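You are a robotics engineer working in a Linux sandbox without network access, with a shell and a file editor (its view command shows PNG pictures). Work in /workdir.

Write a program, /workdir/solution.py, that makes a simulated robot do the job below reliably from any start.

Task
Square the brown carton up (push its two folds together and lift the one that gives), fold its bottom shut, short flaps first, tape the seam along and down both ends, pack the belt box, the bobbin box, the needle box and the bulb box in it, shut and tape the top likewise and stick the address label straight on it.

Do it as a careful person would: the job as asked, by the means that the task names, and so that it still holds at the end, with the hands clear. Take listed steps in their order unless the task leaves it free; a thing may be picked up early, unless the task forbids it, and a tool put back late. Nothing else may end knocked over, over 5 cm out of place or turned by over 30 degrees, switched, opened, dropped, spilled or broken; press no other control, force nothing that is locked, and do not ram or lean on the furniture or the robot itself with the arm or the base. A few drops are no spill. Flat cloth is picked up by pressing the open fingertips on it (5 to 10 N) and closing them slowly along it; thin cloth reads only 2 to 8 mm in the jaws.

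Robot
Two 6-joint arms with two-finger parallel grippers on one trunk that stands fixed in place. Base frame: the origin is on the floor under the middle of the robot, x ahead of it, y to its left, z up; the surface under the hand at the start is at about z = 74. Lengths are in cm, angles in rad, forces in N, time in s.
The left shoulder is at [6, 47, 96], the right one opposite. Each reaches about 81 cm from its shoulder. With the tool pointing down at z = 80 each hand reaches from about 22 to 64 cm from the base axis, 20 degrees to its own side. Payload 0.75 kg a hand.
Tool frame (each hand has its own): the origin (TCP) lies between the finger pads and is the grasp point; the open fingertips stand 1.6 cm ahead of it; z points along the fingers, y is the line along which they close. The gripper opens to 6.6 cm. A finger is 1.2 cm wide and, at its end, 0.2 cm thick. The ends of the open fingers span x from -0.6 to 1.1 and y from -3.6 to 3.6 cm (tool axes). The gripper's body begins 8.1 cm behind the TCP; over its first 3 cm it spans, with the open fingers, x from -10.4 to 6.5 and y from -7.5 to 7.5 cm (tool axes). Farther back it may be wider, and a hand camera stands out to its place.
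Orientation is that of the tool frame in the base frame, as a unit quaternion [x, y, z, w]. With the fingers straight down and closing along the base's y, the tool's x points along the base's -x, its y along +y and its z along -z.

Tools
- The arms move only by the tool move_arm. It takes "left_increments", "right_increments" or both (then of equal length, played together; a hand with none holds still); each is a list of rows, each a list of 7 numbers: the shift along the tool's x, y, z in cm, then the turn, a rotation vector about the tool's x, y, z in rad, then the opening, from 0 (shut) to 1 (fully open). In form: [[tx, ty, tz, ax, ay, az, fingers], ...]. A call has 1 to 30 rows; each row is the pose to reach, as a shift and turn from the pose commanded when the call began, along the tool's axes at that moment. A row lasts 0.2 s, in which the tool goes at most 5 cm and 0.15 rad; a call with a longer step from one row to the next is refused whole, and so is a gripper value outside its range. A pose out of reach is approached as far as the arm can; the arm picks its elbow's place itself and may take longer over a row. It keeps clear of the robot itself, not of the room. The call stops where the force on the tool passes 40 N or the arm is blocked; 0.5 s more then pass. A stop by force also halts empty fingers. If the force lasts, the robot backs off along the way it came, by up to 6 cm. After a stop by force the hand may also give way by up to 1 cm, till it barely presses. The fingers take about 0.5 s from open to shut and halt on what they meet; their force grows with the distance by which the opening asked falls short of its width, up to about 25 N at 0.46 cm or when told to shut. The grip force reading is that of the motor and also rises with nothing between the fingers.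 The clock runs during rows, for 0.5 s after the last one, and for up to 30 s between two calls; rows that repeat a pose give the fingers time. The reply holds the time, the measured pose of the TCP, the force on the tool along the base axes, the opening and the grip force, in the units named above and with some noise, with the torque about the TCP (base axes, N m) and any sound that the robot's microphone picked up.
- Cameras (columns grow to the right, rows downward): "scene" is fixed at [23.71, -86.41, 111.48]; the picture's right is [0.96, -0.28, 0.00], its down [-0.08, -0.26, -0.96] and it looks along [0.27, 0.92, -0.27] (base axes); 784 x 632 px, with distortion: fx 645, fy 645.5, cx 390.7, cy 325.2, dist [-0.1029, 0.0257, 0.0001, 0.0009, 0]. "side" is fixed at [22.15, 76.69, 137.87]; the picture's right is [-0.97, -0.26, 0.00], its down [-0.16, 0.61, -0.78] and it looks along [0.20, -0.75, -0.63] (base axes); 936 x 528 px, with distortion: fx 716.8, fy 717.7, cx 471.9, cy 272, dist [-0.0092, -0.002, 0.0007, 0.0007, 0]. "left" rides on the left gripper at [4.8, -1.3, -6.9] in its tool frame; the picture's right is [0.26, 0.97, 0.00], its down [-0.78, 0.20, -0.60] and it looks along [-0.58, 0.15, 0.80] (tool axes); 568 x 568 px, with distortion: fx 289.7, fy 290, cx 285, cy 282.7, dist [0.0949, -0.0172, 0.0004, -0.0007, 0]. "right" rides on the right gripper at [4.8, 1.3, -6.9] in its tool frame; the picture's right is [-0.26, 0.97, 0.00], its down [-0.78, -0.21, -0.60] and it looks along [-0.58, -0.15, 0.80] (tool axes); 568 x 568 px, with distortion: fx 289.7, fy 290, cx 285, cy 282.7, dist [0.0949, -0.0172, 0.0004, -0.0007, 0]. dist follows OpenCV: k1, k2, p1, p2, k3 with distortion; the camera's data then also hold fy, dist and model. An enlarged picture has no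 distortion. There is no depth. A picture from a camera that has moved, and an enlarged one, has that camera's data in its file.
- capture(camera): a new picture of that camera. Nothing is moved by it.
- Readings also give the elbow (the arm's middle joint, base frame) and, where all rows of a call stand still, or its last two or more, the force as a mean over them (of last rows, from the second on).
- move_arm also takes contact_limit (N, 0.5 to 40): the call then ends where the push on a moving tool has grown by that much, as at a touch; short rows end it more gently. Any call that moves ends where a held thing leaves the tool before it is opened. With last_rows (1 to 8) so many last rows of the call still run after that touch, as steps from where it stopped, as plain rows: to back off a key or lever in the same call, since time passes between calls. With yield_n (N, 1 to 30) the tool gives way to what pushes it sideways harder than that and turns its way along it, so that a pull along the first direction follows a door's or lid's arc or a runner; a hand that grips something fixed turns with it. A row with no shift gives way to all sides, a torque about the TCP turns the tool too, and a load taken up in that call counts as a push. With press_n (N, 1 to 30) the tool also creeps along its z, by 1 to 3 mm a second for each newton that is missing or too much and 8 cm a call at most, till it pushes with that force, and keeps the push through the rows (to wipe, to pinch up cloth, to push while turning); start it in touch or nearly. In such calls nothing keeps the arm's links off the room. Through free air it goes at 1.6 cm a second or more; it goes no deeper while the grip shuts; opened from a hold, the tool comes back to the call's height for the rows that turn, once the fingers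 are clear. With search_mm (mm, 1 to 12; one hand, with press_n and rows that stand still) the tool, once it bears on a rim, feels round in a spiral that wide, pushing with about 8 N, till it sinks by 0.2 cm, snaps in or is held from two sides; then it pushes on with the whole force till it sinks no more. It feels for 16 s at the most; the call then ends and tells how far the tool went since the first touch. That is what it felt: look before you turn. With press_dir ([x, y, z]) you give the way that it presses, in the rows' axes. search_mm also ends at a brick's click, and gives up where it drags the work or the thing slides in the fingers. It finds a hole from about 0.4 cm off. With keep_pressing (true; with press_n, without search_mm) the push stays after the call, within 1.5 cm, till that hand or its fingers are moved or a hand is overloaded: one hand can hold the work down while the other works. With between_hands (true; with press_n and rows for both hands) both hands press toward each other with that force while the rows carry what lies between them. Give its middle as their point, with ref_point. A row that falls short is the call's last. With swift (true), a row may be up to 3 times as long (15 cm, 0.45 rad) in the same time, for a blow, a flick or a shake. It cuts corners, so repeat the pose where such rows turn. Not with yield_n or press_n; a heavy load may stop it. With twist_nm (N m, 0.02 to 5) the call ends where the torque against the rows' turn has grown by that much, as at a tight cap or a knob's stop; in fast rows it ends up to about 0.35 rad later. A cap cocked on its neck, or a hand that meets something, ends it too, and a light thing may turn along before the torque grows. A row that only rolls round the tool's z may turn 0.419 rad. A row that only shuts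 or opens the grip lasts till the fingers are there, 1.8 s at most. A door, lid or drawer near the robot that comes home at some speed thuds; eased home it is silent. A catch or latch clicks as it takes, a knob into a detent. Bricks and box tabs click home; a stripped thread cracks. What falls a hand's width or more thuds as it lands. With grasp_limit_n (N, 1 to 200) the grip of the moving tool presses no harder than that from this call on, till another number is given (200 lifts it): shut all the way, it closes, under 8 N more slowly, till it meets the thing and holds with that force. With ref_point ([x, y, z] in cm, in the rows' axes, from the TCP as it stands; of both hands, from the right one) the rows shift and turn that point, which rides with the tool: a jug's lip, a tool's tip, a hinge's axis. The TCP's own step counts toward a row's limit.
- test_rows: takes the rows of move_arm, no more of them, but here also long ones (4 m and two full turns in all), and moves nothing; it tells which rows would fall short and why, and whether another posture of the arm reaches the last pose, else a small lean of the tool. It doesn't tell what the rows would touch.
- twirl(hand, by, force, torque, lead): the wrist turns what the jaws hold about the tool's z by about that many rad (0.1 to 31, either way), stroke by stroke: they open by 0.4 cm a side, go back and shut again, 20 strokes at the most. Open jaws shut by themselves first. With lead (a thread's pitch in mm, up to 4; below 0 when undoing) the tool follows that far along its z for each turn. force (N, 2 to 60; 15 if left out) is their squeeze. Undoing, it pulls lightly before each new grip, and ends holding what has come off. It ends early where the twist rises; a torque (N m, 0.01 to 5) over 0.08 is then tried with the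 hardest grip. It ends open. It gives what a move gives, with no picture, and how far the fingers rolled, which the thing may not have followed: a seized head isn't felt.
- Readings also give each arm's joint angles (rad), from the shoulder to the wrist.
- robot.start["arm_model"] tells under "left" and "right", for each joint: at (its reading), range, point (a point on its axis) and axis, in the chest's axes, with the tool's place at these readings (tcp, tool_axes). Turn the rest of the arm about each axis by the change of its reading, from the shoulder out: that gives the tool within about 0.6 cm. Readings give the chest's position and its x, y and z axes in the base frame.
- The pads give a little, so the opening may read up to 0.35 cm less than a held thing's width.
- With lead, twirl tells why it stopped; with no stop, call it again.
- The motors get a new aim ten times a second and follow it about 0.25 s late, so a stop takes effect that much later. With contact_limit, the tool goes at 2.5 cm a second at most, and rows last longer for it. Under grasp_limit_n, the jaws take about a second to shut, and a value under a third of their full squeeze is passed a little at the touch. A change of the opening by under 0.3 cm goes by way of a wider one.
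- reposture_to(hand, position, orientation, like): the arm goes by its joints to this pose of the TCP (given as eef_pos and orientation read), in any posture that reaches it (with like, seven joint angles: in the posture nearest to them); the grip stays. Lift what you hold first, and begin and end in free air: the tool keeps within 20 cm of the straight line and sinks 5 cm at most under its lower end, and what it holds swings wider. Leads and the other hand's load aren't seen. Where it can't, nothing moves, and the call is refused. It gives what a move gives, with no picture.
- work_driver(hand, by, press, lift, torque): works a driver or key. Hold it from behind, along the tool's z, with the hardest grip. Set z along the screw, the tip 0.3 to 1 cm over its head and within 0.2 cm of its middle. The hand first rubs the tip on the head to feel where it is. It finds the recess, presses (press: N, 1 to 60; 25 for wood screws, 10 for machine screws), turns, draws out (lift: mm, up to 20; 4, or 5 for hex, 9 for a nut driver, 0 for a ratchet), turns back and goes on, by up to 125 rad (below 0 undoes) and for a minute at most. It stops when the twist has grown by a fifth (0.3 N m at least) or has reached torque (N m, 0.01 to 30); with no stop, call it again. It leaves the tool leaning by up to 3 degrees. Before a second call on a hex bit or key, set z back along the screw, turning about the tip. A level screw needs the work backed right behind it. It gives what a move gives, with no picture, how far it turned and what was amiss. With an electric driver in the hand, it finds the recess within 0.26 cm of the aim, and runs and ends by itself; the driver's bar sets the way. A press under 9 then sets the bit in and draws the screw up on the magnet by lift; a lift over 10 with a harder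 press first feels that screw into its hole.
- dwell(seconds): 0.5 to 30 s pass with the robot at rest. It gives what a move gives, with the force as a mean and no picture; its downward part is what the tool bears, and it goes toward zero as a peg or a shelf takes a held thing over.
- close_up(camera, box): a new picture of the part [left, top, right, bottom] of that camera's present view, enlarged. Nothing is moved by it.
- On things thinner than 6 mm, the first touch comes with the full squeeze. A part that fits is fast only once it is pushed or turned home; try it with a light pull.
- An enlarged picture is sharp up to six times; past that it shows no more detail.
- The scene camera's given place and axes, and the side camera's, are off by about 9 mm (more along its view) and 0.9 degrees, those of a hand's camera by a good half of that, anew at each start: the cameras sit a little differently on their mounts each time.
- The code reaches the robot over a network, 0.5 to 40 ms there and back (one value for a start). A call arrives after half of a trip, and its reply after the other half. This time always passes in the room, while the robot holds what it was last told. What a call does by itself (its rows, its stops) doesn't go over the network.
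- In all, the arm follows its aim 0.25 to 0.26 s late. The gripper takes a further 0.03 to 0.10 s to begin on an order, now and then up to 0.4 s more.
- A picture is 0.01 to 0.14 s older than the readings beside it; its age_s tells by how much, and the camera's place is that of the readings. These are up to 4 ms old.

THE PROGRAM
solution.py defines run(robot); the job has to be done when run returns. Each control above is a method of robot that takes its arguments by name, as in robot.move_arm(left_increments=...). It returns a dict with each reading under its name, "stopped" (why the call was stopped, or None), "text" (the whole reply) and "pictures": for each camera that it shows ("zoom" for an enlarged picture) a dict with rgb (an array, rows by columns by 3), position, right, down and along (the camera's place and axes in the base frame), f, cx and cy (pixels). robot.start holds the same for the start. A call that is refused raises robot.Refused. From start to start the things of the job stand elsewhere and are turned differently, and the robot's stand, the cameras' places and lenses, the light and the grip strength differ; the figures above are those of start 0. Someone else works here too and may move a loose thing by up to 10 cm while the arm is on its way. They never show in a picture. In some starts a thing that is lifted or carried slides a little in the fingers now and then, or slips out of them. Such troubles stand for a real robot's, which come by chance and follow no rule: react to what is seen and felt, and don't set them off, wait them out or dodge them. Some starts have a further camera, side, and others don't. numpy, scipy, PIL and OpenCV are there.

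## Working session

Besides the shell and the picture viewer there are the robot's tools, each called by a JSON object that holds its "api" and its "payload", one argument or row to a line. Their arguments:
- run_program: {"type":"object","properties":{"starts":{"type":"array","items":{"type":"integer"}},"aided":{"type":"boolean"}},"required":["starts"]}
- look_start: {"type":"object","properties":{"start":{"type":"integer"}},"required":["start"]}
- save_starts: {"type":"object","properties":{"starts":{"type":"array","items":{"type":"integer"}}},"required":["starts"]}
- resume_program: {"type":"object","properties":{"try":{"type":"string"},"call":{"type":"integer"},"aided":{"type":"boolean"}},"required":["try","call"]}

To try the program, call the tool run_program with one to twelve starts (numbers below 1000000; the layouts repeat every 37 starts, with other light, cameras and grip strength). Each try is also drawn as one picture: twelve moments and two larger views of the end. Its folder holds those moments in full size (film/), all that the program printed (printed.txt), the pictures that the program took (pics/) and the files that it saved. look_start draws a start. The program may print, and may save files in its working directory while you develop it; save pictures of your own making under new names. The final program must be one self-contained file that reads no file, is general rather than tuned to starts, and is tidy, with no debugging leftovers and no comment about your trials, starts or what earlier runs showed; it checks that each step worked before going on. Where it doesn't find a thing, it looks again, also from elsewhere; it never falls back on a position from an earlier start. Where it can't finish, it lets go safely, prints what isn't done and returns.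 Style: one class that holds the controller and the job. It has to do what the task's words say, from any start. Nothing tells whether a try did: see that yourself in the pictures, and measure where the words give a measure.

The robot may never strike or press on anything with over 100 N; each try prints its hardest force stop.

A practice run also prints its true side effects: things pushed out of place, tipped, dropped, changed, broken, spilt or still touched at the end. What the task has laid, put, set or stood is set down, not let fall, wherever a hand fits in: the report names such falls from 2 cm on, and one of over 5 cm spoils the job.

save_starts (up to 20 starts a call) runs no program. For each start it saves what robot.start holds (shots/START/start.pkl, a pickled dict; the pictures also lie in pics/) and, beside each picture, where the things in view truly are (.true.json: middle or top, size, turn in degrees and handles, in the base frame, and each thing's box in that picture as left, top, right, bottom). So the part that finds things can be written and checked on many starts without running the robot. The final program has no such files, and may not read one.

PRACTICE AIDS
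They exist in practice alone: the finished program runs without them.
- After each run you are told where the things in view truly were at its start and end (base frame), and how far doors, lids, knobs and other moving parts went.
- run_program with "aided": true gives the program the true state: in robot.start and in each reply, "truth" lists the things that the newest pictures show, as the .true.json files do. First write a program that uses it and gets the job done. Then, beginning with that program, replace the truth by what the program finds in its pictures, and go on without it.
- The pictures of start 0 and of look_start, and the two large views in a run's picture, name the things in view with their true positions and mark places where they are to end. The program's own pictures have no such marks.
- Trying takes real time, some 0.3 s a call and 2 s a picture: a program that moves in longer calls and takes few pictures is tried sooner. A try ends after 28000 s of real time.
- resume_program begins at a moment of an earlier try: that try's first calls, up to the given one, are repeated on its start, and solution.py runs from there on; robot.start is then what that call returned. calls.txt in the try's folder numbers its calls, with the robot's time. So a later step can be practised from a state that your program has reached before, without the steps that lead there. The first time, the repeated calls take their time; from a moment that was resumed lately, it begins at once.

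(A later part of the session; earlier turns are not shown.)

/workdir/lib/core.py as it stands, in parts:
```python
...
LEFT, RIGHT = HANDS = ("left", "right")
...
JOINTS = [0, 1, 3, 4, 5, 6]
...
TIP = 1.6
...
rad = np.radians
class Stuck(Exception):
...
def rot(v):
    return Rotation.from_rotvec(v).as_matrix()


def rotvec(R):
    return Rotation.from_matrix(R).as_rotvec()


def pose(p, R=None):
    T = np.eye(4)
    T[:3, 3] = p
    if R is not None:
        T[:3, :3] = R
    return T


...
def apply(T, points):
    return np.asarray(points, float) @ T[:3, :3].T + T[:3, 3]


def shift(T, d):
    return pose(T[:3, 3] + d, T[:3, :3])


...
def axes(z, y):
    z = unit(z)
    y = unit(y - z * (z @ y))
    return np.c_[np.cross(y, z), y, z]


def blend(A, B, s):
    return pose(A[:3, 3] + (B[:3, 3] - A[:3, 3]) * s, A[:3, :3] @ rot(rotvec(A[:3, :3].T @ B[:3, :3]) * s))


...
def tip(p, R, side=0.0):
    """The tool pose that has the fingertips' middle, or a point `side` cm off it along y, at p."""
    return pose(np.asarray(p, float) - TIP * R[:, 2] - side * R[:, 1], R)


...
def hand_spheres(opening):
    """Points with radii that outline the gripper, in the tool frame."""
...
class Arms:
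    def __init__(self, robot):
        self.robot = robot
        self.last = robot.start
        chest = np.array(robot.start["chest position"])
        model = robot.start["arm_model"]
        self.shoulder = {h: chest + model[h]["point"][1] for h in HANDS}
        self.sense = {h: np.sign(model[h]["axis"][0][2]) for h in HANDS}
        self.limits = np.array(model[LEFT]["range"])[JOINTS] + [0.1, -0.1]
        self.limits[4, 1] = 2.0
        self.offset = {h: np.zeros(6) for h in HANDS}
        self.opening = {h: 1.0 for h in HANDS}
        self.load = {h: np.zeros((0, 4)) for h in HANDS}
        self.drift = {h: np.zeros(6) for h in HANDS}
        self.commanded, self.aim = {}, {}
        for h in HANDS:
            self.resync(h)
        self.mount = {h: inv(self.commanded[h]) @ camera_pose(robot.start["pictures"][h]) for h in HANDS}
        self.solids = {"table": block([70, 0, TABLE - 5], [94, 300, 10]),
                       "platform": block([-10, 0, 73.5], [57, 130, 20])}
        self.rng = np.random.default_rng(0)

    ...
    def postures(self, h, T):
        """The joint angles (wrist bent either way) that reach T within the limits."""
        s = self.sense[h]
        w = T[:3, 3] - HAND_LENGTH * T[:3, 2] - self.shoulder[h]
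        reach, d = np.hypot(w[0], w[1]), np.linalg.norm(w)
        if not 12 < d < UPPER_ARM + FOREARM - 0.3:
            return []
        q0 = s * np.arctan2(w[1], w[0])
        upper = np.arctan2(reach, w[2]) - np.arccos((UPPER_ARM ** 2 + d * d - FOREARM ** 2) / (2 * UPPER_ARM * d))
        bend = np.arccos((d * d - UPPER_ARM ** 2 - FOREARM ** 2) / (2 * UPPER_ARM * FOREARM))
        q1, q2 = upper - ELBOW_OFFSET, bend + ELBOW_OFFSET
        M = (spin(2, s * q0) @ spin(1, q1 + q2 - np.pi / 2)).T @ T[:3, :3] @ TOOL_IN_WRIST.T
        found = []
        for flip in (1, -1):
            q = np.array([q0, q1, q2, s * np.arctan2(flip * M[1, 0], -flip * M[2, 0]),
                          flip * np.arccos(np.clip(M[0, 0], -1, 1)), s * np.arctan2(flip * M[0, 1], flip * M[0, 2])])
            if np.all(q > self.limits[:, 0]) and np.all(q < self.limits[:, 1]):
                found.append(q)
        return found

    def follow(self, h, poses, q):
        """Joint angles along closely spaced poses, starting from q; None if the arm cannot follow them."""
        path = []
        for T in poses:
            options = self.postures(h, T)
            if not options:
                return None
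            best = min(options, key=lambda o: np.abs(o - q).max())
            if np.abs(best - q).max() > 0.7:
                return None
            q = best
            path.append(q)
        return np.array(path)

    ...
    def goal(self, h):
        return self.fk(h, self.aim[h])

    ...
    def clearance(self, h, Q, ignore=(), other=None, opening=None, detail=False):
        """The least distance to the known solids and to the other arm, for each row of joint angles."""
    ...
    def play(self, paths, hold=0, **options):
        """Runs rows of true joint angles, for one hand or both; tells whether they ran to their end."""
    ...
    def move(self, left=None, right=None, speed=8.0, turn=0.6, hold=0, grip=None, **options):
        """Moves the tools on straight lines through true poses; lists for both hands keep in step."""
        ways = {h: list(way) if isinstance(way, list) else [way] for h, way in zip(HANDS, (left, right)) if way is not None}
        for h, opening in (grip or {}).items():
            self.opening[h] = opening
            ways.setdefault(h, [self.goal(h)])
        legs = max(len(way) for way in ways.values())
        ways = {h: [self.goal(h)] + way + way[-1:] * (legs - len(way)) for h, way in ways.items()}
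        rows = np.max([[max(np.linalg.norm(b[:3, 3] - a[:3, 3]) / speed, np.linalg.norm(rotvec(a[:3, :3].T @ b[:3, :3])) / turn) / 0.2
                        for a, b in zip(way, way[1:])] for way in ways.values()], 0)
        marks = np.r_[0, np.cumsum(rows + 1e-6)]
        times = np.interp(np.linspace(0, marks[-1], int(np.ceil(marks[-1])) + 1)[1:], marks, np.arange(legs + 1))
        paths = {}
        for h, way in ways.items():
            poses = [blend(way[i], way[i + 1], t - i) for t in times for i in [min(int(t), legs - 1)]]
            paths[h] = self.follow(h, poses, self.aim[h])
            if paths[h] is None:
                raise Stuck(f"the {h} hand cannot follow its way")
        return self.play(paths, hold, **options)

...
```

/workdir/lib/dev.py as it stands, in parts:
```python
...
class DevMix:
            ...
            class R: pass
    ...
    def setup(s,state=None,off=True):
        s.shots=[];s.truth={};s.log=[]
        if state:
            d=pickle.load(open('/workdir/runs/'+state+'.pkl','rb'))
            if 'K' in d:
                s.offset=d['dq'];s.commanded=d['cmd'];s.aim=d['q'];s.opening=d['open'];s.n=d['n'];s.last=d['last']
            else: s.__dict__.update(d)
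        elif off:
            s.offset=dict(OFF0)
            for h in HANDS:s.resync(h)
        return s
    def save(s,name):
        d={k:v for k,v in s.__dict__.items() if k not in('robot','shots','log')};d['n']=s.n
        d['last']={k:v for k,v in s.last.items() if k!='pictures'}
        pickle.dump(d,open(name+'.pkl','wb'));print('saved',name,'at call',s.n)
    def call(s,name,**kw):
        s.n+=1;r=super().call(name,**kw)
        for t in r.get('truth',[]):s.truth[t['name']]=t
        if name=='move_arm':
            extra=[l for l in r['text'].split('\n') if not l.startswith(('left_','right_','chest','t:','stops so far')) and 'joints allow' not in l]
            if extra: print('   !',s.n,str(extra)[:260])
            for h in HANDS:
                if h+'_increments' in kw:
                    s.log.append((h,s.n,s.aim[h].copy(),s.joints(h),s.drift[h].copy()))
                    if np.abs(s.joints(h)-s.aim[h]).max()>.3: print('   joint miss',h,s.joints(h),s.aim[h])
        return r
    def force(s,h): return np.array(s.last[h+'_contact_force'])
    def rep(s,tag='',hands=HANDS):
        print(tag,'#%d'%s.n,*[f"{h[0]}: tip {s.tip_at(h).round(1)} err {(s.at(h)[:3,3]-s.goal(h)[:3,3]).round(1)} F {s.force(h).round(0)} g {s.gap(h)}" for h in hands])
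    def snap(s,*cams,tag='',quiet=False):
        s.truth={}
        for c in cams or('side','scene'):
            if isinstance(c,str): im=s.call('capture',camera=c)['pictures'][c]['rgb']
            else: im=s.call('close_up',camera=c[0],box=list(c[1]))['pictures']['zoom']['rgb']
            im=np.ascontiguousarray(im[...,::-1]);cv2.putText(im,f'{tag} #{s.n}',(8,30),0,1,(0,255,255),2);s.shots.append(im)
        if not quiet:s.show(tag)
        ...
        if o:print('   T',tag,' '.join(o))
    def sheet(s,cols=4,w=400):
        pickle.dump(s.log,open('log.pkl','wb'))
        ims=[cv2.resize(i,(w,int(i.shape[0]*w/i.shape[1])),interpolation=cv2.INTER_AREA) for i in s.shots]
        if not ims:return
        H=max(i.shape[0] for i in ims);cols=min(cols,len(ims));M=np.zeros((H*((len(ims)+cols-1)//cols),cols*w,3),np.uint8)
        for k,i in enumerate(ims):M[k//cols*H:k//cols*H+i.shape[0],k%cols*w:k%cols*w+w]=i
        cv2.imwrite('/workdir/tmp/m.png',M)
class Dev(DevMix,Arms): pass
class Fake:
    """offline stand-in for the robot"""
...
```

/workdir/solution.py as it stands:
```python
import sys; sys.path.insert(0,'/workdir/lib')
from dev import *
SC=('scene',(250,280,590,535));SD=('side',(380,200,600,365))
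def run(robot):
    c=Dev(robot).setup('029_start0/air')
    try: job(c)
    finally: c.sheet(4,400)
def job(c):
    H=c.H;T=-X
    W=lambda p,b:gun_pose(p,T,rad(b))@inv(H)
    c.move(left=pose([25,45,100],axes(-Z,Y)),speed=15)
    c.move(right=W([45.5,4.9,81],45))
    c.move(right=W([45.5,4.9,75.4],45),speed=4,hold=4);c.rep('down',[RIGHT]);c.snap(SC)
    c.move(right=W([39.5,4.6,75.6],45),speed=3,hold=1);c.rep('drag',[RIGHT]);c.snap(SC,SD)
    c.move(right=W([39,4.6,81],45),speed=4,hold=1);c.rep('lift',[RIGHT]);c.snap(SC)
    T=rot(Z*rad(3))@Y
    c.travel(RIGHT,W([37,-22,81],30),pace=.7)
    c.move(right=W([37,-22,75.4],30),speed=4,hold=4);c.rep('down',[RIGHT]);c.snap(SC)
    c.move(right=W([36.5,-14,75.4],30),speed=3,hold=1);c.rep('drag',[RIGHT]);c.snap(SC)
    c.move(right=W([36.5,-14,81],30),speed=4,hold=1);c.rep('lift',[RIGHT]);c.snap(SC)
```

View /workdir/tmp/m.png

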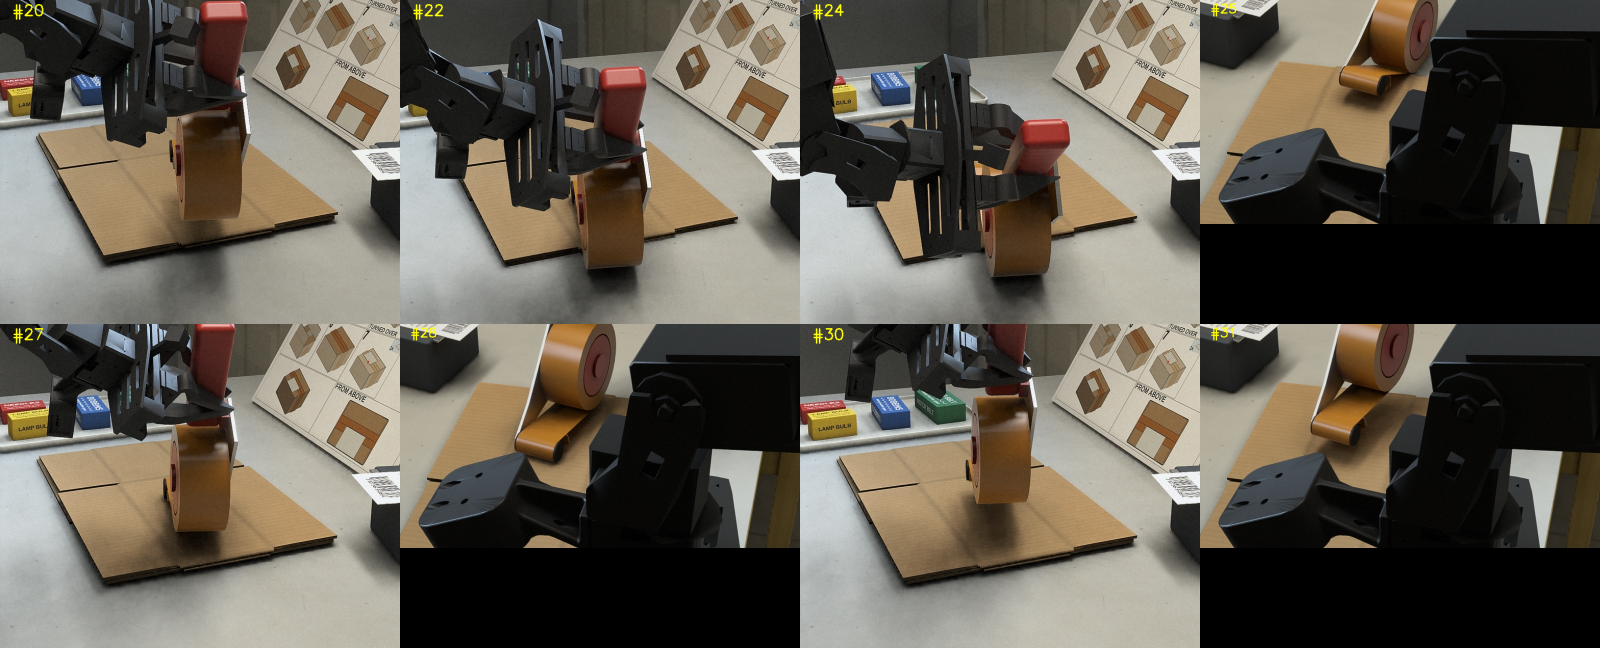

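```bash
cd /workdir; python - <<'E'
s=open('lib/dev.py').read()
s=s.replace("""        s.n+=1;r=super().call(name,**kw)
""","""        s.n+=1
        if isinstance(s.robot,Fake):
            s.last=dict(s.last)
            for h in HANDS:
                q=np.zeros(7);q[JOINTS]=s.aim[h]-s.offset[h];s.last[h+'_joint angles']=q
                if h+'_increments' in kw:
                    a=np.array([[0]*7]+kw[h+'_increments']);step=np.linalg.norm(np.diff(a[:,:3],axis=0),axis=1).max()
                    tn=max(np.linalg.norm(rotvec(rot(p[3:6]).T@rot(q_[3:6]))) for p,q_ in zip(a,a[1:]))
                    if step>5 or tn>.15: print('DRY: long row',s.n,h,step,tn)
            z={'rgb':np.zeros((10,10,3),np.uint8)}
            return dict(s.last,stopped=None,pictures={k:z for k in('zoom','left','right','side','scene')})
        r=super().call(name,**kw)
""")
s=s.replace("""    def save(s,name):
""","""    def save(s,name):
        if isinstance(s.robot,Fake): return
""")
s=s.replace("""    def sheet(s,cols=4,w=400):
""","""    def sheet(s,cols=4,w=400):
        if isinstance(s.robot,Fake): return
        if os.path.exists('/workdir/tmp/m.png'): os.remove('/workdir/tmp/m.png')
""")
s=s.replace("""    def rep(s,tag='',hands=HANDS):
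""","""    def rep(s,tag='',hands=HANDS):
        if isinstance(s.robot,Fake):
            print(tag,*[f"{h[0]} q{s.aim[h].round(1)} "+str({k:round(float(v[0]),1) for k,v in s.clearance(h,s.aim[h],detail=True).items() if v[0]<2}) for h in hands]);return
""")
open('lib/dev.py','w').write(s)
s=open('lib/core.py').read()
old=s[s.index("        paths = {}\n        for h, way in ways.items():\n            poses"):s.index("        return self.play(paths, hold, **options)")]
new='''        for refinement in range(4):
            paths = {h: self.follow(h, [blend(way[i], way[i + 1], t - i) for t in times for i in [min(int(t), legs - 1)]], self.aim[h], 2.0)
                     for h, way in ways.items()}
            if any(Q is None for Q in paths.values()):
                raise Stuck("a hand cannot follow its way")
            jumps = np.max([np.abs(np.diff(np.r_[[self.aim[h]], Q], axis=0)).max(1) for h, Q in paths.items()], 0) > 0.3
            if not jumps.any():
                break
            times = np.sort(np.r_[times, ((np.r_[0, times[:-1]] + times) / 2)[jumps]])
        else:
            raise Stuck("a hand's way twists its wrist")
'''
s=s.replace(old,new).replace("def follow(self, h, poses, q):","def follow(self, h, poses, q, jump=0.7):").replace("if np.abs(best - q).max() > 0.7:","if np.abs(best - q).max() > jump:")
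open('lib/core.py','w').write(s)
E
cat > dry.py <<'E'
import sys; sys.path.insert(0,'/workdir/lib')
from dev import *
import runpy
runpy.run_path('/workdir/solution.py')['run'](Fake())
E
sed -i 's/H=c.H;T=-X/H=c.H;T=rot(Z*rad(12))@-X/; s/W(\[39.5,4.6,75.6\],45)/W([39.5,3.8,75.6],45)/; s/W(\[39,4.6,81\],45)/W([39,3.8,81],45)/' solution.py; sed -i 's/c.move(right=W(\[45.5,4.9,81\],45))/c.travel(RIGHT,W([45.5,4.9,81],45))/' solution.py; python dry.py
```

```text
down r q[ 0.9  0.5  1.9  2.3  0.5 -0.2] {'table': -0.3}
drag r q[ 1.1  0.4  2.1  2.6  0.5 -0.5] {'table': -0.1}
lift r q[ 1.1  0.2  2.   2.3  0.3 -0.2] {}
down r q[ 1.2  0.4  1.9  1.9 -1.2  1.5] {'table': -0.3}
drag r q[ 1.3  0.6  1.5  2.  -1.3  1.4] {'table': -0.3}
lift r q[ 1.3  0.5  1.5  2.  -1.4  1.3] {}
```

{"api": "resume_program", "payload": {
  "try": "029_start0",
  "call": 16,
  "aided": true
}}

```text
start 0: the program ran to its end; ended at 43 s after 16 calls; force stops 0; side effects: pk gun is still touched; picture: runs/033_start0/film.png
truly, at the start (base frame, cm): brown carton middle [46.5, 1.4, 74.2], turned -87.0 degrees; belt box middle [52.2, 27.6, 75.9], turned -84.0 degrees; brown carton inside top [42.0, 1.1, 81.8], turned -87.0 degrees; bobbin box middle [43.8, 26.5, 75.8], turned -89.0 degrees; needle box middle [33.5, 30.6, 75.6], turned 2.0 degrees; bulb box middle [34.1, 22.1, 76.1], turned 7.0 degrees; address label middle [67.2, -27.2, 81.5], turned -101.0 degrees; brown carton back bottom flap middle [38.5, -14.1, 75.1], turned to 0.0 degrees (shut 90.0, open 0.0); brown carton right bottom flap middle [39.0, -17.6, 74.4], turned to -0.0 degrees (shut 90.0, open 0.0); brown carton back wall middle [47.3, -13.6, 75.1], turned to 178.0 degrees (shut 90.0, open 0.0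); brown carton front bottom flap middle [37.6, 0.9, 74.2], turned to 0.0 degrees (shut 90.0, open 0.0); brown carton right wall middle [47.5, -17.1, 74.4], turned to 2.0 degrees (shut 90.0, open 0.0); brown carton left bottom flap middle [37.8, 4.4, 74.8], turned to 0.0 degrees (shut 90.0, open 0.0); order tray middle [42.3, 26.9, 74.6], turned -86.0 degrees; brown carton left wall middle [46.3, 4.9, 74.8], turned to 2.0 degrees (shut 90.0, open 0.0); brown carton back top flap middle [56.2, -13.1, 75.1], turned to 0.0 degrees (shut 90.0, open 0.0)
truly, at the end (base frame, cm): brown carton middle [46.5, 1.4, 74.2], turned -87.0 degrees; belt box middle [52.2, 27.6, 75.9], turned -84.0 degrees; brown carton inside top [42.0, 1.1, 81.8], turned -87.0 degrees; bobbin box middle [43.8, 26.5, 75.8], turned -89.0 degrees; needle box middle [33.5, 30.6, 75.6], turned 2.0 degrees; bulb box middle [34.1, 22.1, 76.1], turned 7.0 degrees; address label middle [67.2, -27.2, 81.5], turned -101.0 degrees; red tape gun middle [33.0, -2.1, 90.5], turned -24.0 degrees; brown carton left bottom flap middle [37.8, 4.4, 74.8], turned to 0.3 degrees (shut 90.0, open 0.0); brown carton front bottom flap middle [37.6, 0.9, 74.2], turned to 0.1 degrees (shut 90.0, open 0.0); brown carton back bottom flap middle [38.5, -14.1, 75.1], turned to 0.5 degrees (shut 90.0, open 0.0); brown carton left wall middle [46.3, 4.9, 74.8], turned to 2.0 degrees (shut 90.0, open 0.0); brown carton right bottom flap middle [39.0, -17.6, 74.4], turned to -0.1 degrees (shut 90.0, open 0.0); brown carton back wall middle [47.3, -13.6, 75.1], turned to 178.0 degrees (shut 90.0, open 0.0); brown carton right wall middle [47.5, -17.1, 74.4], turned to 2.0 degrees (shut 90.0, open 0.0); brown carton left top flap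 middle [54.7, 5.3, 74.8], turned to 0.0 degrees (shut 90.0, open 0.0)
truly, parts that move: brown carton back bottom flap turns from 90 (shut) to 0 (open) degrees: 0 at the start, 0 to 0.5 on the way, 0.5 at the end; brown carton right bottom flap turns from 90 (shut) to 0 (open) degrees: -0 at the start, -0.1 to -0 on the way, -0.1 at the end; brown carton back wall turns from 90 (shut) to 0 (open) degrees: 178 at the start, 178 to 178 on the way, 178 at the end; brown carton front bottom flap turns from 90 (shut) to 0 (open) degrees: 0 at the start, 0 to 0.1 on the way, 0.1 at the end; brown carton right wall turns from 90 (shut) to 0 (open) degrees: 2 at the start, 2 to 2 on the way, 2 at the end; brown carton left bottom flap turns from 90 (shut) to 0 (open) degrees: 0 at the start, 0 to 0.4 on the way, 0.3 at the end; brown carton left wall turns from 90 (shut) to 0 (open) degrees: 2 at the start, 2 to 2 on the way, 2 at the end; brown carton back top flap turns from 90 (shut) to 0 (open) degrees: 0 at the start, 0 to 0 on the way, 0 at the end
down #19 r: tip [34.2  5.  91.2] err [0.2 0.1 0.4] F [0. 0. 5.] g 2.17
   T  carton[46.5, 1.4, 74.2]y-87.0t0 lw:2 pe gun[39.0, 3.7, 89.2]y11.0t87
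drag #21 r: tip [28.4  3.8 90.8] err [ 0.4  0.  -0.2] F [ 4.  7. -1.] g 2.2
   T  carton[46.5, 1.4, 74.2]y-87.0t0 lw:2 pe gun[33.4, 2.4, 88.9]y11.0t86
lift #24 r: tip [27.6  3.1 93.6] err [ 0.2 -0.7 -2.7] F [  3.   1. -11.] g 2.17
   T  carton[46.5, 1.4, 74.2]y-87.0t0 lw:2 rw:2 pe gun[32.4, 1.8, 91.1]y14.0t88
   ! 26 ["right hand out of reach, approached as far as the arm can: row 4 (row 4: the arm can't take that pose from this posture; short by 1.0 cm and 0.087 rad)"]
   joint miss right [ 1.09  0.24  1.99  2.48  0.08 -0.18] [ 1.19  0.25  1.81  1.99 -1.24  1.36]
   joint miss right [ 1.08  0.3   2.04  2.99  0.27 -0.73] [ 1.19  0.35  1.87  1.93 -1.18  1.52]
down #27 r: tip [31.2  2.1 91.6] err [-7.1 15.4 -1.6] F [0. 2. 9.] g 2.2
   T  carton[46.5, 1.4, 74.2]y-87.0t0 lw:2 rw:2 pe gun[35.6, -0.4, 89.6]y-3.0t83
   ! 29 ['right hand out of reach, approached as far as the arm can: row 4 (row 4: joint 4 at its end (1 is at the shoulder); short by 0.8 cm and 0.017 rad)']
   joint miss right [ 1.1   0.3   2.07  3.06  0.28 -0.8 ] [ 1.26  0.56  1.52  2.01 -1.29  1.4 ]
drag #29 r: tip [30.3  1.4 90.6] err [-7.5  6.8 -2.6] F [5. 7. 1.] g 2.36
   T  carton[46.5, 1.4, 74.2]y-87.0t0 lw:2 rw:2 pe gun[35.1, -1.0, 89.1]y-6.0t79
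   joint miss right [ 1.11  0.22  2.02  3.05  0.08 -0.73] [ 1.26  0.48  1.46  2.04 -1.36  1.26]
lift #31 r: tip [29.7  1.2 92.9] err [-8.1  6.6 -5.7] F [  1.   0. -10.] g 1.98
   T  carton[46.5, 1.4, 74.2]y-87.0t0 lw:2 rw:2 pe gun[33.0, -2.1, 90.5]y-24.0t71
```

View /workdir/tmp/m.png

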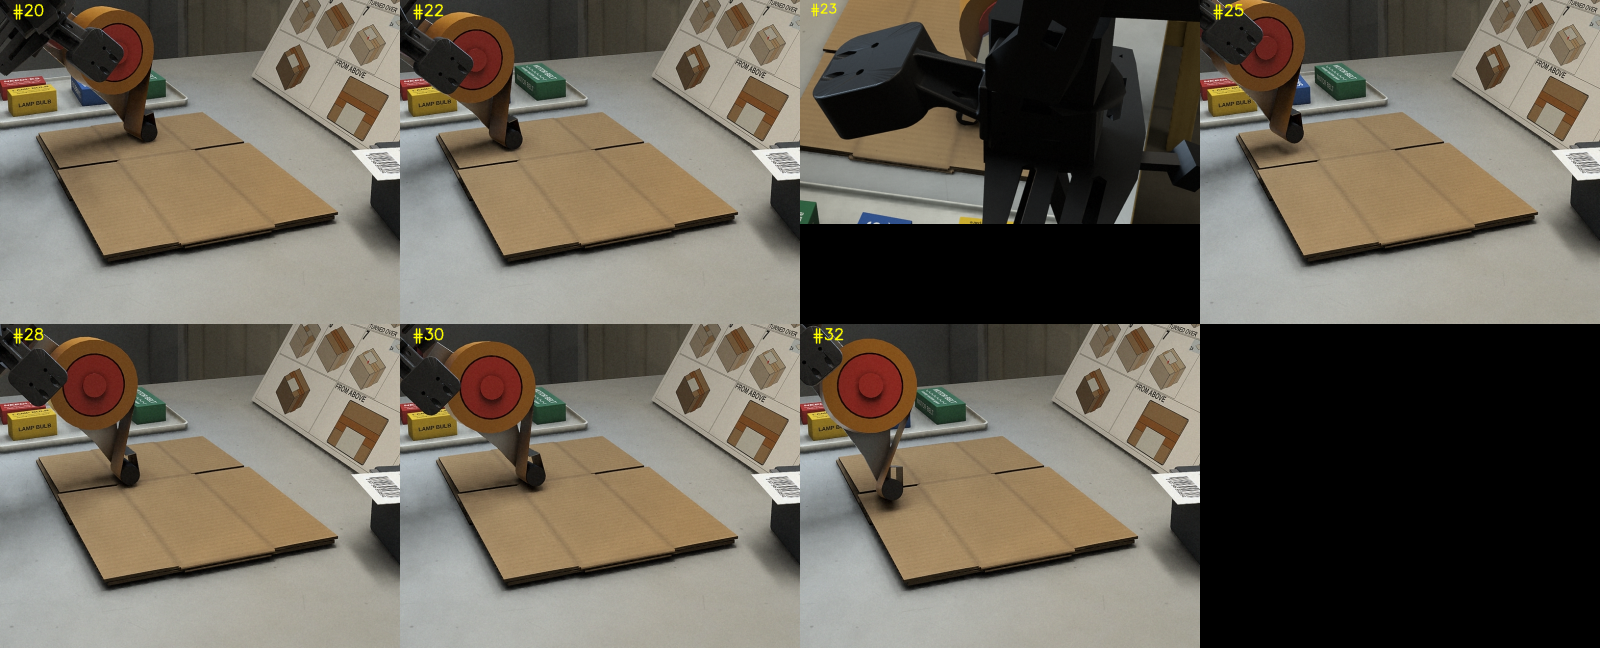

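```bash
cd /workdir
python - <<'E'
s=open('lib/core.py').read()
old=s[s.index("        found = []\n        for flip"):s.index("    def follow(")]
new='''        q = np.array([q0, q1, q2, s * np.arctan2(M[1, 0], -M[2, 0]), np.arccos(np.clip(M[0, 0], -1, 1)), s * np.arctan2(M[0, 1], M[0, 2])])
        return [q] if np.all(q > self.limits[:, 0]) and np.all(q < self.limits[:, 1]) else []

'''
s=s.replace(old,new).replace("self.limits[4, 1] = 2.0","self.limits[4] = 0.2, 2.0")
open('lib/core.py','w').write(s)
s=open('lib/dev.py').read()
s=s.replace("            else: s.__dict__.update(d)","            else: d.pop('limits',0);s.__dict__.update(d)")
s+='''
def lying(c,default=((47.7,2.2),6)):
    t=c.truth.get('brown carton',{'centre':[*default[0],0],'yaw':default[1]-90});yaw=rad(t['yaw']+90);u=rot([0,0,yaw])@Y;v=rot([0,0,yaw])@X
    M=np.array(t['centre'],float);M[2]=74.2
    return u,v,M+11*u,M-11*u
'''
open('lib/dev.py','w').write(s)
E
cat > solution.py <<'E'
import sys; sys.path.insert(0,'/workdir/lib')
from dev import *
SC=('scene',(160,160,620,540));SD=('side',(300,100,700,400))
def run(robot):
    c=Dev(robot).setup('024_start0/u80')
    try: job(c)
    finally: c.sheet(4,400)
def job(c):
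    c.rep('start');u,v,A,B=lying(c)
    RRf=lambda a:axes(-Z*np.cos(a)+u*np.sin(a),-v);RLf=lambda a:axes(-Z*np.cos(a)-u*np.sin(a),v)
    wall=lambda O,th,r,out:O+r*(-u*np.cos(rad(th))+Z*np.sin(rad(th)))+out*(u*np.sin(rad(th))+Z*np.cos(rad(th)))
    c.move(left=shift(c.goal(LEFT),-u*11),right=shift(c.goal(RIGHT),-u*11),speed=5,hold=1);c.snap(SC,tag='shifted')
    A,B=A-u*11,B-u*11
    def both(th): c.move(left=tip(wall(A,th,4.5,-.2),RLf(1.0)),right=tip(wall(B,th,13,.2),RRf(.45)),speed=4,hold=1);c.rep(th);c.snap(SC,tag=str(th))
    both(90);both(108);both(122);c.save('o122')
    c.move(right=[tip(wall(B,th,13,.2),RRf(.45)) for th in (135,150)],left=[shift(c.goal(LEFT),u*6),shift(c.goal(LEFT),u*12+Z*4)],speed=5,hold=1);c.rep(150);c.snap(SC,tag='150')
    c.move(right=[tip(wall(B,th,13,.2),RRf(.45)) for th in (135,120,100,80,60,45)],speed=7,hold=3);c.snap(SC,tag='released');c.save('rel')
E
python dry.py
```

```text
start l q[ 0.5  0.7  1.7  1.2  0.6 -2. ] {'table': 0.2} r q[ 0.6  0.7  1.2  0.5  1.1 -1.3] {}
90 l q[ 0.6  0.9  1.5  1.6  0.7 -2.1] {} r q[ 0.4  0.6  1.4  0.5  1.1 -1.5] {}
108 l q[ 0.6  0.8  1.5  1.6  0.7 -2.2] {} r q[ 0.5  0.6  1.4  0.5  1.1 -1.4] {}
122 l q[ 0.6  0.8  1.6  1.6  0.7 -2.2] {} r q[ 0.5  0.7  1.3  0.5  1.  -1.4] {}
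150 l q[ 0.3  0.6  1.9  1.5  0.9 -2.3] {} r q[ 0.6  0.8  1.2  0.5  1.  -1.3] {}
```

{"api": "resume_program", "payload": {
  "try": "024_start0",
  "call": 29,
  "aided": true
}}

```text
start 0: the program ran to its end; ended at 54 s after 12 calls; force stops 0; side effects: none; picture: runs/034_start0/film.png
truly, at the start (base frame, cm): brown carton middle [46.5, 1.4, 74.2], turned -87.0 degrees; belt box middle [52.2, 27.6, 75.9], turned -84.0 degrees; brown carton inside top [42.0, 1.1, 81.8], turned -87.0 degrees; bobbin box middle [43.8, 26.5, 75.8], turned -89.0 degrees; needle box middle [33.5, 30.6, 75.6], turned 2.0 degrees; bulb box middle [34.1, 22.1, 76.1], turned 7.0 degrees; address label middle [67.2, -27.2, 81.5], turned -101.0 degrees; brown carton back bottom flap middle [38.5, -14.1, 75.1], turned to 0.0 degrees (shut 90.0, open 0.0); brown carton right bottom flap middle [39.0, -17.6, 74.4], turned to -0.0 degrees (shut 90.0, open 0.0); brown carton back wall middle [47.3, -13.6, 75.1], turned to 178.0 degrees (shut 90.0, open 0.0); brown carton front bottom flap middle [37.6, 0.9, 74.2], turned to 0.0 degrees (shut 90.0, open 0.0); brown carton right wall middle [47.5, -17.1, 74.4], turned to 2.0 degrees (shut 90.0, open 0.0); brown carton left bottom flap middle [37.8, 4.4, 74.8], turned to 0.0 degrees (shut 90.0, open 0.0); order tray middle [42.3, 26.9, 74.6], turned -86.0 degrees; brown carton left wall middle [46.3, 4.9, 74.8], turned to 2.0 degrees (shut 90.0, open 0.0); brown carton back top flap middle [56.2, -13.1, 75.1], turned to 0.0 degrees (shut 90.0, open 0.0)
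truly, at the end (base frame, cm): brown carton middle [45.6, 5.9, 74.2], turned -85.0 degrees; belt box middle [52.2, 27.7, 75.9], turned -84.0 degrees; brown carton inside top [41.1, 5.4, 81.8], turned -85.0 degrees; bobbin box middle [43.6, 27.4, 75.8], turned -90.0 degrees; needle box middle [33.5, 30.6, 75.6], turned 2.0 degrees; bulb box middle [34.1, 22.1, 76.1], turned 7.0 degrees; address label middle [67.2, -27.2, 81.5], turned -101.0 degrees; brown carton left wall middle [45.1, 10.5, 78.5], turned to 31.6 degrees (shut 90.0, open 0.0); brown carton left top flap middle [53.6, 11.3, 78.4], turned to 1.3 degrees (shut 90.0, open 0.0); brown carton left bottom flap middle [36.6, 9.7, 78.5], turned to 0.1 degrees (shut 90.0, open 0.0); order tray middle [42.3, 27.0, 74.6], turned -86.0 degrees; red tape gun middle [42.5, -38.8, 76.9], turned -12.0 degrees; brown carton front top flap middle [54.4, 6.7, 74.2], turned to 0.5 degrees (shut 90.0, open 0.0); brown carton front bottom flap middle [36.7, 5.0, 74.2], turned to 0.7 degrees (shut 90.0, open 0.0); brown carton right wall middle [47.2, -11.6, 78.1], turned to 31.6 degrees (shut 90.0, open 0.0); brown carton right top flap middle [55.7, -10.7, 78.2], turned to 1.0 degrees (shut 90.0, open 0.0)
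truly, parts that move: brown carton back bottom flap turns from 90 (shut) to 0 (open) degrees: 0 at the start, 0 to 0 on the way, 0 at the end; brown carton right bottom flap turns from 90 (shut) to 0 (open) degrees: -0 at the start, -0 to -0 on the way, -0 at the end; brown carton back wall turns from 90 (shut) to 0 (open) degrees: 178 at the start, 95 to 178 on the way, 120.6 at the end; brown carton front bottom flap turns from 90 (shut) to 0 (open) degrees: 0 at the start, 0 to 0.7 on the way, 0.7 at the end; brown carton right wall turns from 90 (shut) to 0 (open) degrees: 2 at the start, 2 to 85 on the way, 31.6 at the end; brown carton left bottom flap turns from 90 (shut) to 0 (open) degrees: 0 at the start, 0 to 0.1 on the way, 0.1 at the end; brown carton left wall turns from 90 (shut) to 0 (open) degrees: 2 at the start, 2 to 85 on the way, 31.6 at the end; brown carton back top flap turns from 90 (shut) to 0 (open) degrees: 0 at the start, 0 to 0 on the way, 0 at the end
start #29 l: tip [46.8 13.6 74.9] err [0.8 0.5 0.4] F [-2.  4.  5.] g 4.6 r: tip [ 49.4 -11.3  87.9] err [ 0.5 -0.8  0.3] F [-1. -3.  2.] g 4.6
   T shifted carton[48.6, -8.3, 75.0]y-84.0t4 lw:79.4 rw:79.4
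90 #32 l: tip [47.8  2.3 77.2] err [ 0.   0.3 -1.4] F [11. -7. -9.] g 4.6 r: tip [ 50.1 -20.1  87.1] err [ 0.1 -0.6 -0.1] F [-9. -6.  1.] g 4.6
   T 90 carton[47.5, -8.4, 78.3]y-84.0t22 fbf:0.7 lw:61.7 rtf:0.8 rw:61.7
108 #34 l: tip [47.9  3.7 77.5] err [ 0.3  0.3 -1. ] F [10. -5. -7.] g 4.6 r: tip [ 50.3 -16.8  86.8] err [ 0.7 -1.3  0.3] F [-10. -10.   2.] g 4.6
   T 108 carton[47.6, -6.3, 79.6]y-84.0t30 fbf:0.7 lw:54.5 rtf:1.1 rw:54.5
122 #36 l: tip [48.6  5.4 77.4] err [ 1.1  1.  -0.7] F [ 7.  1. -4.] g 4.6 r: tip [ 51.  -15.8  85.6] err [ 1.8 -3.1  0.4] F [ -9. -16.   6.] g 4.67
   T 122 carton[48.3, -5.0, 79.0]y-84.0t26 fbf:0.7 lw:59.1 rtf:1.1 rw:59.1
saved o122 at call 37
150 #38 l: tip [46.1 16.  81.5] err [-0.1 -0.4 -0.7] F [ 7. -3. -8.] g 4.6 r: tip [49.  -8.9 80.7] err [ 0.2 -0.5  0.1] F [-9. -8.  2.] g 4.6
   T 150 carton[45.8, 5.8, 76.3]y-83.0t11 ltf:1.9 lw:59.4 rtf:1.1 rw:59.4
   T released carton[45.6, 5.9, 74.2]y-85.0t0 fbf:0.7 ltf:1.3 lw:31.6 rtf:1 rw:31.6 pe gun[42.5, -38.8, 76.9]y-12.0t0
saved rel at call 41
```

View /workdir/tmp/m.png

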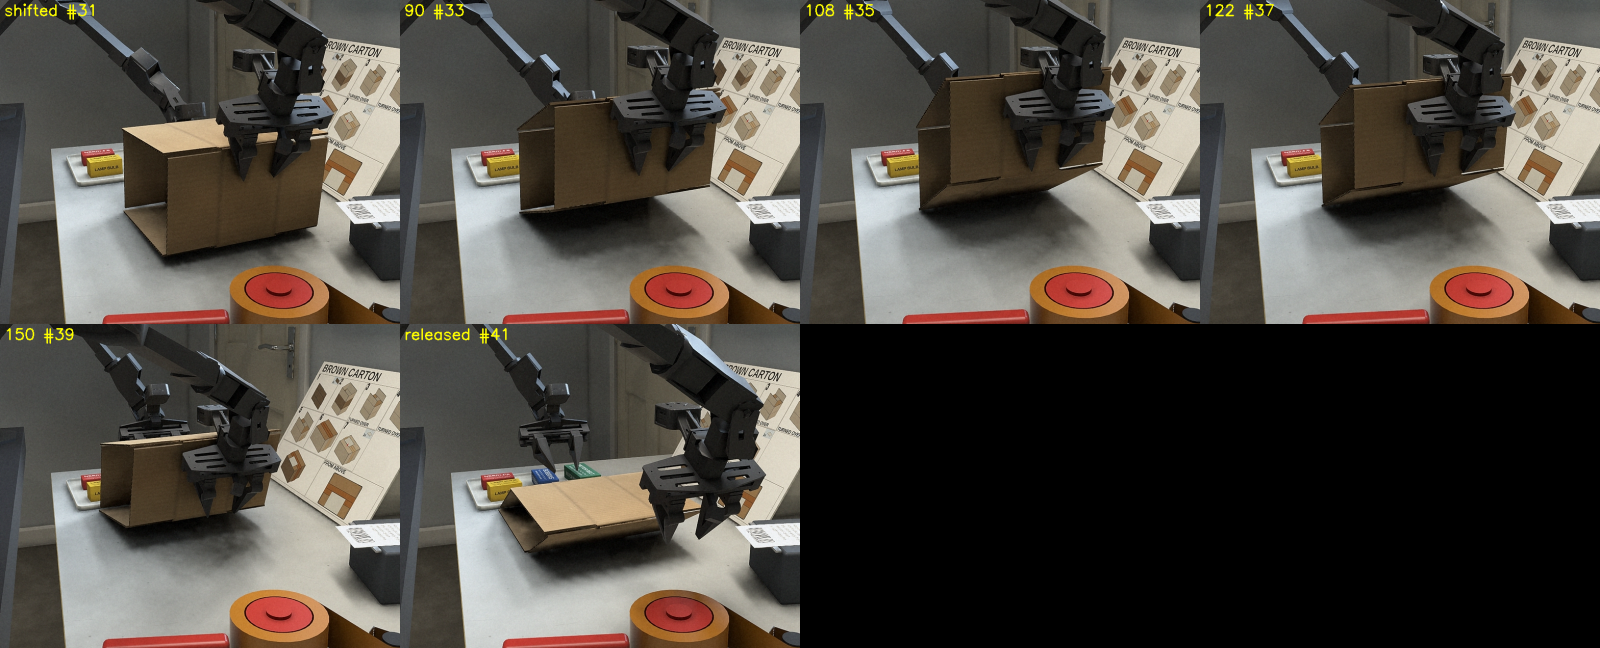

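```bash
cd /workdir
python - <<'E'
import sys; sys.path.insert(0,'/workdir/lib')
from dev import *
c=Dev(Fake()).setup('024_start0/u80')
for E in ([36.5,-9,74.35],[27,-9,74.35]):
  res=[]
  for op in (0,1):
   S=hand_spheres(op)
   for pitch in range(20,65,5):
    for yaw in range(-60,30,10):
     for roll in range(-180,180,15):
      z=rot(Z*rad(yaw))@(X*np.cos(rad(pitch))-Z*np.sin(rad(pitch)));R=axes(z,np.cross(Z,z))@rot(Z*rad(roll))
      side=-np.sign(R[2,1])*3.4*op
      T=tip(E,R,side);q=c.postures(LEFT,T)
      if not q: continue
      P=apply(T,S[:,:3]);far=np.linalg.norm(P-E,axis=1)>4.5
      if op and abs(R[2,1])<.3: continue
      m=min((P[far,2]-S[far,3]-74).min()*1.5,(E[0]-1.5-P[far,0]-S[far,3]).min(),c.clearance(LEFT,q,detail=True)['platform'][0])
      res.append((round(m,1),op,pitch,yaw,roll,q[0].round(1)))
  for r in sorted(res,key=lambda r:-r[0])[:6]:print(r)
E
```

```text
(np.float64(0.2), 0, 40, -10, -60, array([ 1.3,  1.1,  1. , -1.1,  0.9,  2.8]))
(np.float64(0.2), 0, 40, -10, 30, array([ 1.3,  1.1,  1. , -1.1,  0.9,  1.3]))
(np.float64(0.1), 0, 35, -20, 45, array([ 1.3,  1. ,  1.2, -1.4,  0.7,  1.2]))
(np.float64(0.1), 0, 40, -10, 75, array([ 1.3,  1.1,  1. , -1.1,  0.9,  0.5]))
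(np.float64(0.1), 0, 40, -10, 90, array([ 1.3,  1.1,  1. , -1.1,  0.9,  0.2]))
(np.float64(0.0), 0, 40, -10, -120, array([ 1.3,  1.1,  1. , -1.1,  0.9, -2.4]))
(np.float64(-2.9), 0, 40, -40, 0, array([ 1.4,  0.9,  1.6, -1.6,  0.5,  2.1]))
(np.float64(-2.9), 0, 50, -30, 15, array([ 1.4,  0.9,  1.4, -1. ,  0.6,  1.4]))
(np.float64(-3.0), 0, 45, -30, 0, array([ 1.4,  0.9,  1.4, -1.2,  0.6,  1.8]))
(np.float64(-3.0), 0, 50, 0, 0, array([ 1.4,  1.1,  0.9, -0.8,  1.1,  1.8]))
(np.float64(-3.1), 0, 50, -20, 15, array([ 1.4,  0.9,  1.3, -0.9,  0.8,  1.4]))
(np.float64(-3.1), 1, 40, -30, -45, array([ 1.4,  0.9,  1.3, -1.2,  0.7,  2.6]))
```

```bash
cd /workdir; cat > solution.py <<'E'
import sys; sys.path.insert(0,'/workdir/lib')
from dev import *
SC=('scene',(160,160,620,540));SD=('side',(300,100,700,400))
def run(robot):
    c=Dev(robot).setup('024_start0/u80')
    try: job(c)
    finally: c.sheet(4,400)
def job(c):
    c.rep('start');u,v,A,B=lying(c)
    RRf=lambda a:axes(-Z*np.cos(a)+u*np.sin(a),-v);RLf=lambda a:axes(-Z*np.cos(a)-u*np.sin(a),v)
    wall=lambda O,th,r,out:O+r*(-u*np.cos(rad(th))+Z*np.sin(rad(th)))+out*(u*np.sin(rad(th))+Z*np.cos(rad(th)))
    def face(p,a,s=1.5):
        R=RRf(a);return pose(p-R@[-(.6+.32*s),0,TIP-s],R)
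    c.move(right=face(wall(B,85,15.2,0)-v*.3,-.4),hold=1,turn=.4);c.rep('lean');c.snap(SC,tag='lean')
    c.move(left=shift(c.goal(LEFT),-u*12),right=shift(c.goal(RIGHT),-u*12),speed=5,hold=1);c.snap(SC,tag='shifted')
    u,v,A,B=lying(c)
    c.move(right=face(wall(B,92,14.4,0),-.4),speed=3,hold=1);c.rep('press');c.snap(SC,tag='press')
    c.move(left=[shift(c.goal(LEFT),u*4+Z),shift(c.goal(LEFT),u*16+Z*14)],hold=1);c.snap(SC,tag='alone');c.save('alone')
    for ths in ((105,120),(135,150),(165,)):
        c.move(right=[face(wall(B,th,14.6,0),np.interp(th,[90,165],[-.4,.2]),np.interp(th,[110,150],[1.5,0])) if th<140 else face(wall(B,th,13,0),0,0) for th in ths],speed=5,hold=1);c.rep(ths,[RIGHT]);c.snap(SC,tag=str(ths))
    c.move(right=[face(wall(B,th,13,0),.3,0) for th in (150,135,120,100,80,60)],speed=7,hold=3);c.snap(SC,tag='released');c.save('rel')
E
python dry.py
```

```text
start l q[ 0.5  0.7  1.7  1.2  0.6 -2. ] {'table': 0.2} r q[ 0.6  0.7  1.2  0.5  1.1 -1.3] {}Traceback (most recent call last):
  File "/workdir/dry.py", line 4, in <module>
    runpy.run_path('/workdir/solution.py')['run'](Fake())
    ~~~~~~~~~~~~~~~~~~~~~~~~~~~~~~~~~~~~~~~~~~~~~^^^^^^^^
  File "/workdir/solution.py", line 6, in run
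    try: job(c)
         ~~~^^^
  File "/workdir/solution.py", line 14, in job
    c.move(right=face(wall(B,85,15.2,0)-v*.3,-.4),hold=1,turn=.4);c.rep('lean');c.snap(SC,tag='lean')
    ~~~~~~^^^^^^^^^^^^^^^^^^^^^^^^^^^^^^^^^^^^^^^^^^^^^^^^^^^^^^^
  File "/workdir/lib/core.py", line 318, in move
    raise Stuck("a hand cannot follow its way")
core.Stuck: a hand cannot follow its way
```

{"api": "resume_program", "payload": {
  "try": "024_start0",
  "call": 29,
  "aided": true
}}

```text
start 0: the program crashed; ended at 38 s after 0 calls; force stops 0; side effects: pk carton right is still touched; pk carton left is still touched; picture: runs/035_start0/film.png
truly, at the start (base frame, cm): brown carton middle [46.5, 1.4, 74.2], turned -87.0 degrees; belt box middle [52.2, 27.6, 75.9], turned -84.0 degrees; brown carton inside top [42.0, 1.1, 81.8], turned -87.0 degrees; bobbin box middle [43.8, 26.5, 75.8], turned -89.0 degrees; needle box middle [33.5, 30.6, 75.6], turned 2.0 degrees; bulb box middle [34.1, 22.1, 76.1], turned 7.0 degrees; address label middle [67.2, -27.2, 81.5], turned -101.0 degrees; brown carton back bottom flap middle [38.5, -14.1, 75.1], turned to 0.0 degrees (shut 90.0, open 0.0); brown carton right bottom flap middle [39.0, -17.6, 74.4], turned to -0.0 degrees (shut 90.0, open 0.0); brown carton back wall middle [47.3, -13.6, 75.1], turned to 178.0 degrees (shut 90.0, open 0.0); brown carton front bottom flap middle [37.6, 0.9, 74.2], turned to 0.0 degrees (shut 90.0, open 0.0); brown carton right wall middle [47.5, -17.1, 74.4], turned to 2.0 degrees (shut 90.0, open 0.0); brown carton left bottom flap middle [37.8, 4.4, 74.8], turned to 0.0 degrees (shut 90.0, open 0.0); order tray middle [42.3, 26.9, 74.6], turned -86.0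 degrees; brown carton left wall middle [46.3, 4.9, 74.8], turned to 2.0 degrees (shut 90.0, open 0.0); brown carton back top flap middle [56.2, -13.1, 75.1], turned to 0.0 degrees (shut 90.0, open 0.0)
truly, at the end (base frame, cm): brown carton middle [47.7, 2.2, 74.5], turned -84.0 degrees; belt box middle [52.2, 27.6, 75.9], turned -84.0 degrees; bobbin box middle [43.8, 26.5, 75.8], turned -89.0 degrees; needle box middle [33.5, 30.6, 75.6], turned 2.0 degrees; bulb box middle [34.1, 22.1, 76.1], turned 7.0 degrees; address label middle [67.2, -27.2, 81.5], turned -101.0 degrees; brown carton left wall middle [46.6, 12.5, 82.4], turned to 85.0 degrees (shut 90.0, open 0.0); brown carton right wall middle [49.1, -9.7, 81.8], turned to 85.0 degrees (shut 90.0, open 0.0); brown carton left top flap middle [55.1, 13.5, 82.3], turned to 0.0 degrees (shut 90.0, open 0.0); brown carton right top flap middle [57.5, -8.8, 81.8], turned to -0.0 degrees (shut 90.0, open 0.0); brown carton left bottom flap middle [38.2, 11.6, 82.4], turned to 0.1 degrees (shut 90.0, open 0.0); brown carton right bottom flap middle [40.6, -10.6, 81.8], turned to -0.0 degrees (shut 90.0, open 0.0); brown carton back wall middle [48.0, 0.6, 89.7], turned to 95.0 degrees (shut 90.0, open 0.0); order tray middle [42.3, 26.9, 74.6], turned -86.0 degrees; brown carton back top flap middle [56.8, 1.6, 89.7], turned to 0.0 degrees (shut 90.0, open 0.0); brown carton front top flap middle [56.6, 3.2, 74.4], turned to 0.5 degrees (shut 90.0, open 0.0)
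truly, parts that move: brown carton back bottom flap turns from 90 (shut) to 0 (open) degrees: 0 at the start, 0 to 0 on the way, 0 at the end; brown carton right bottom flap turns from 90 (shut) to 0 (open) degrees: -0 at the start, -0 to -0 on the way, -0 at the end; brown carton back wall turns from 90 (shut) to 0 (open) degrees: 178 at the start, 95 to 178 on the way, 95 at the end; brown carton front bottom flap turns from 90 (shut) to 0 (open) degrees: 0 at the start, 0 to 0 on the way, 0 at the end; brown carton right wall turns from 90 (shut) to 0 (open) degrees: 2 at the start, 2 to 85 on the way, 85 at the end; brown carton left bottom flap turns from 90 (shut) to 0 (open) degrees: 0 at the start, 0 to 0.1 on the way, 0.1 at the end; brown carton left wall turns from 90 (shut) to 0 (open) degrees: 2 at the start, 2 to 85 on the way, 85 at the end; brown carton back top flap turns from 90 (shut) to 0 (open) degrees: 0 at the start, 0 to 0 on the way, 0 at the end
start #29 l: tip [46.8 13.6 74.9] err [0.8 0.5 0.4] F [-2.  4.  5.] g 4.6 r: tip [ 49.4 -11.3  87.9] err [ 0.5 -0.8  0.3] F [-1. -3.  2.] g 4.6
Traceback (most recent call last):
  File "solution.py", line 6, in run
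    try: job(c)
         ~~~^^^
  File "solution.py", line 14, in job
    c.move(right=face(wall(B,85,15.2,0)-v*.3,-.4),hold=1,turn=.4);c.rep('lean');c.snap(SC,tag='lean')
    ~~~~~~^^^^^^^^^^^^^^^^^^^^^^^^^^^^^^^^^^^^^^^^^^^^^^^^^^^^^^^
  File "/workdir/lib/core.py", line 318, in move
    raise Stuck("a hand cannot follow its way")
core.Stuck: a hand cannot follow its way
```

View /workdir/tmp/m.png

```text
The path /workdir/tmp/m.png does not exist. Please provide a valid path.
```

```bash
cd /workdir; cat > solution.py <<'E'
import sys; sys.path.insert(0,'/workdir/lib')
from dev import *
SC=('scene',(160,160,620,540));SD=('side',(300,100,700,400))
def run(robot):
    c=Dev(robot).setup('024_start0/u80')
    try: job(c)
    finally: c.sheet(4,400)
def job(c):
    u,v,A,B=lying(c)
    RRf=lambda a:axes(-Z*np.cos(a)+u*np.sin(a),-v);RLf=lambda a:axes(-Z*np.cos(a)-u*np.sin(a),v)
    wall=lambda O,th,r,out:O+r*(-u*np.cos(rad(th))+Z*np.sin(rad(th)))+out*(u*np.sin(rad(th))+Z*np.cos(rad(th)))
    c.move(left=shift(c.goal(LEFT),-u*12-v*2),right=shift(c.goal(RIGHT),-u*12-v*2-Z*.5),speed=5,hold=1);c.snap(SC,tag='shifted')
    u,v,A,B=lying(c,((47,-10),6))
    def both(th,r): c.move(left=tip(wall(A,th,1.2,.2),RLf(.95)),right=tip(wall(B,th,r,.3),RRf(.55)),speed=4,turn=.4,hold=1);c.rep(th);c.snap(SC,tag=str(th))
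    both(90,12.3);both(105,11.5);both(122,10.5);c.save('o122')
    c.move(right=[tip(wall(B,th,r,.2),RRf(.55)) for th,r in ((135,10),(150,10))],left=[shift(c.goal(LEFT),u*7),shift(c.goal(LEFT),u*13+Z*6)],speed=5,hold=1);c.rep(150);c.snap(SC,tag='150')
    c.move(right=tip(wall(B,165,10,.2),RRf(.55)),left=shift(c.goal(LEFT),u*5+Z*8),speed=5,hold=1);c.rep(165);c.snap(SC,tag='165');c.save('o165')
    c.move(right=[tip(wall(B,th,10,.2),RRf(.55)) for th in (150,135,120,100,80,60,45)],speed=7,hold=3);c.snap(SC,tag='released');c.save('rel')
E
python dry.py
```

```text
90 l q[ 0.6  0.9  1.5  1.6  0.6 -2.2] {'table': 0.9} r q[ 0.3  0.5  1.6  0.6  1.  -1.7] {}
105 l q[ 0.6  0.9  1.5  1.6  0.6 -2.2] {'table': 0.8} r q[ 0.4  0.5  1.6  0.6  1.  -1.6] {}
122 l q[ 0.6  0.9  1.5  1.6  0.6 -2.2] {'table': 0.6} r q[ 0.5  0.6  1.5  0.7  0.9 -1.6] {}
150 l q[ 0.4  0.6  1.9  1.5  0.8 -2.3] {} r q[ 0.5  0.7  1.5  0.7  0.8 -1.6] {}
165 l q[ 0.3  0.3  2.   1.3  0.9 -2.1] {} r q[ 0.5  0.8  1.5  0.7  0.8 -1.6] {}
```

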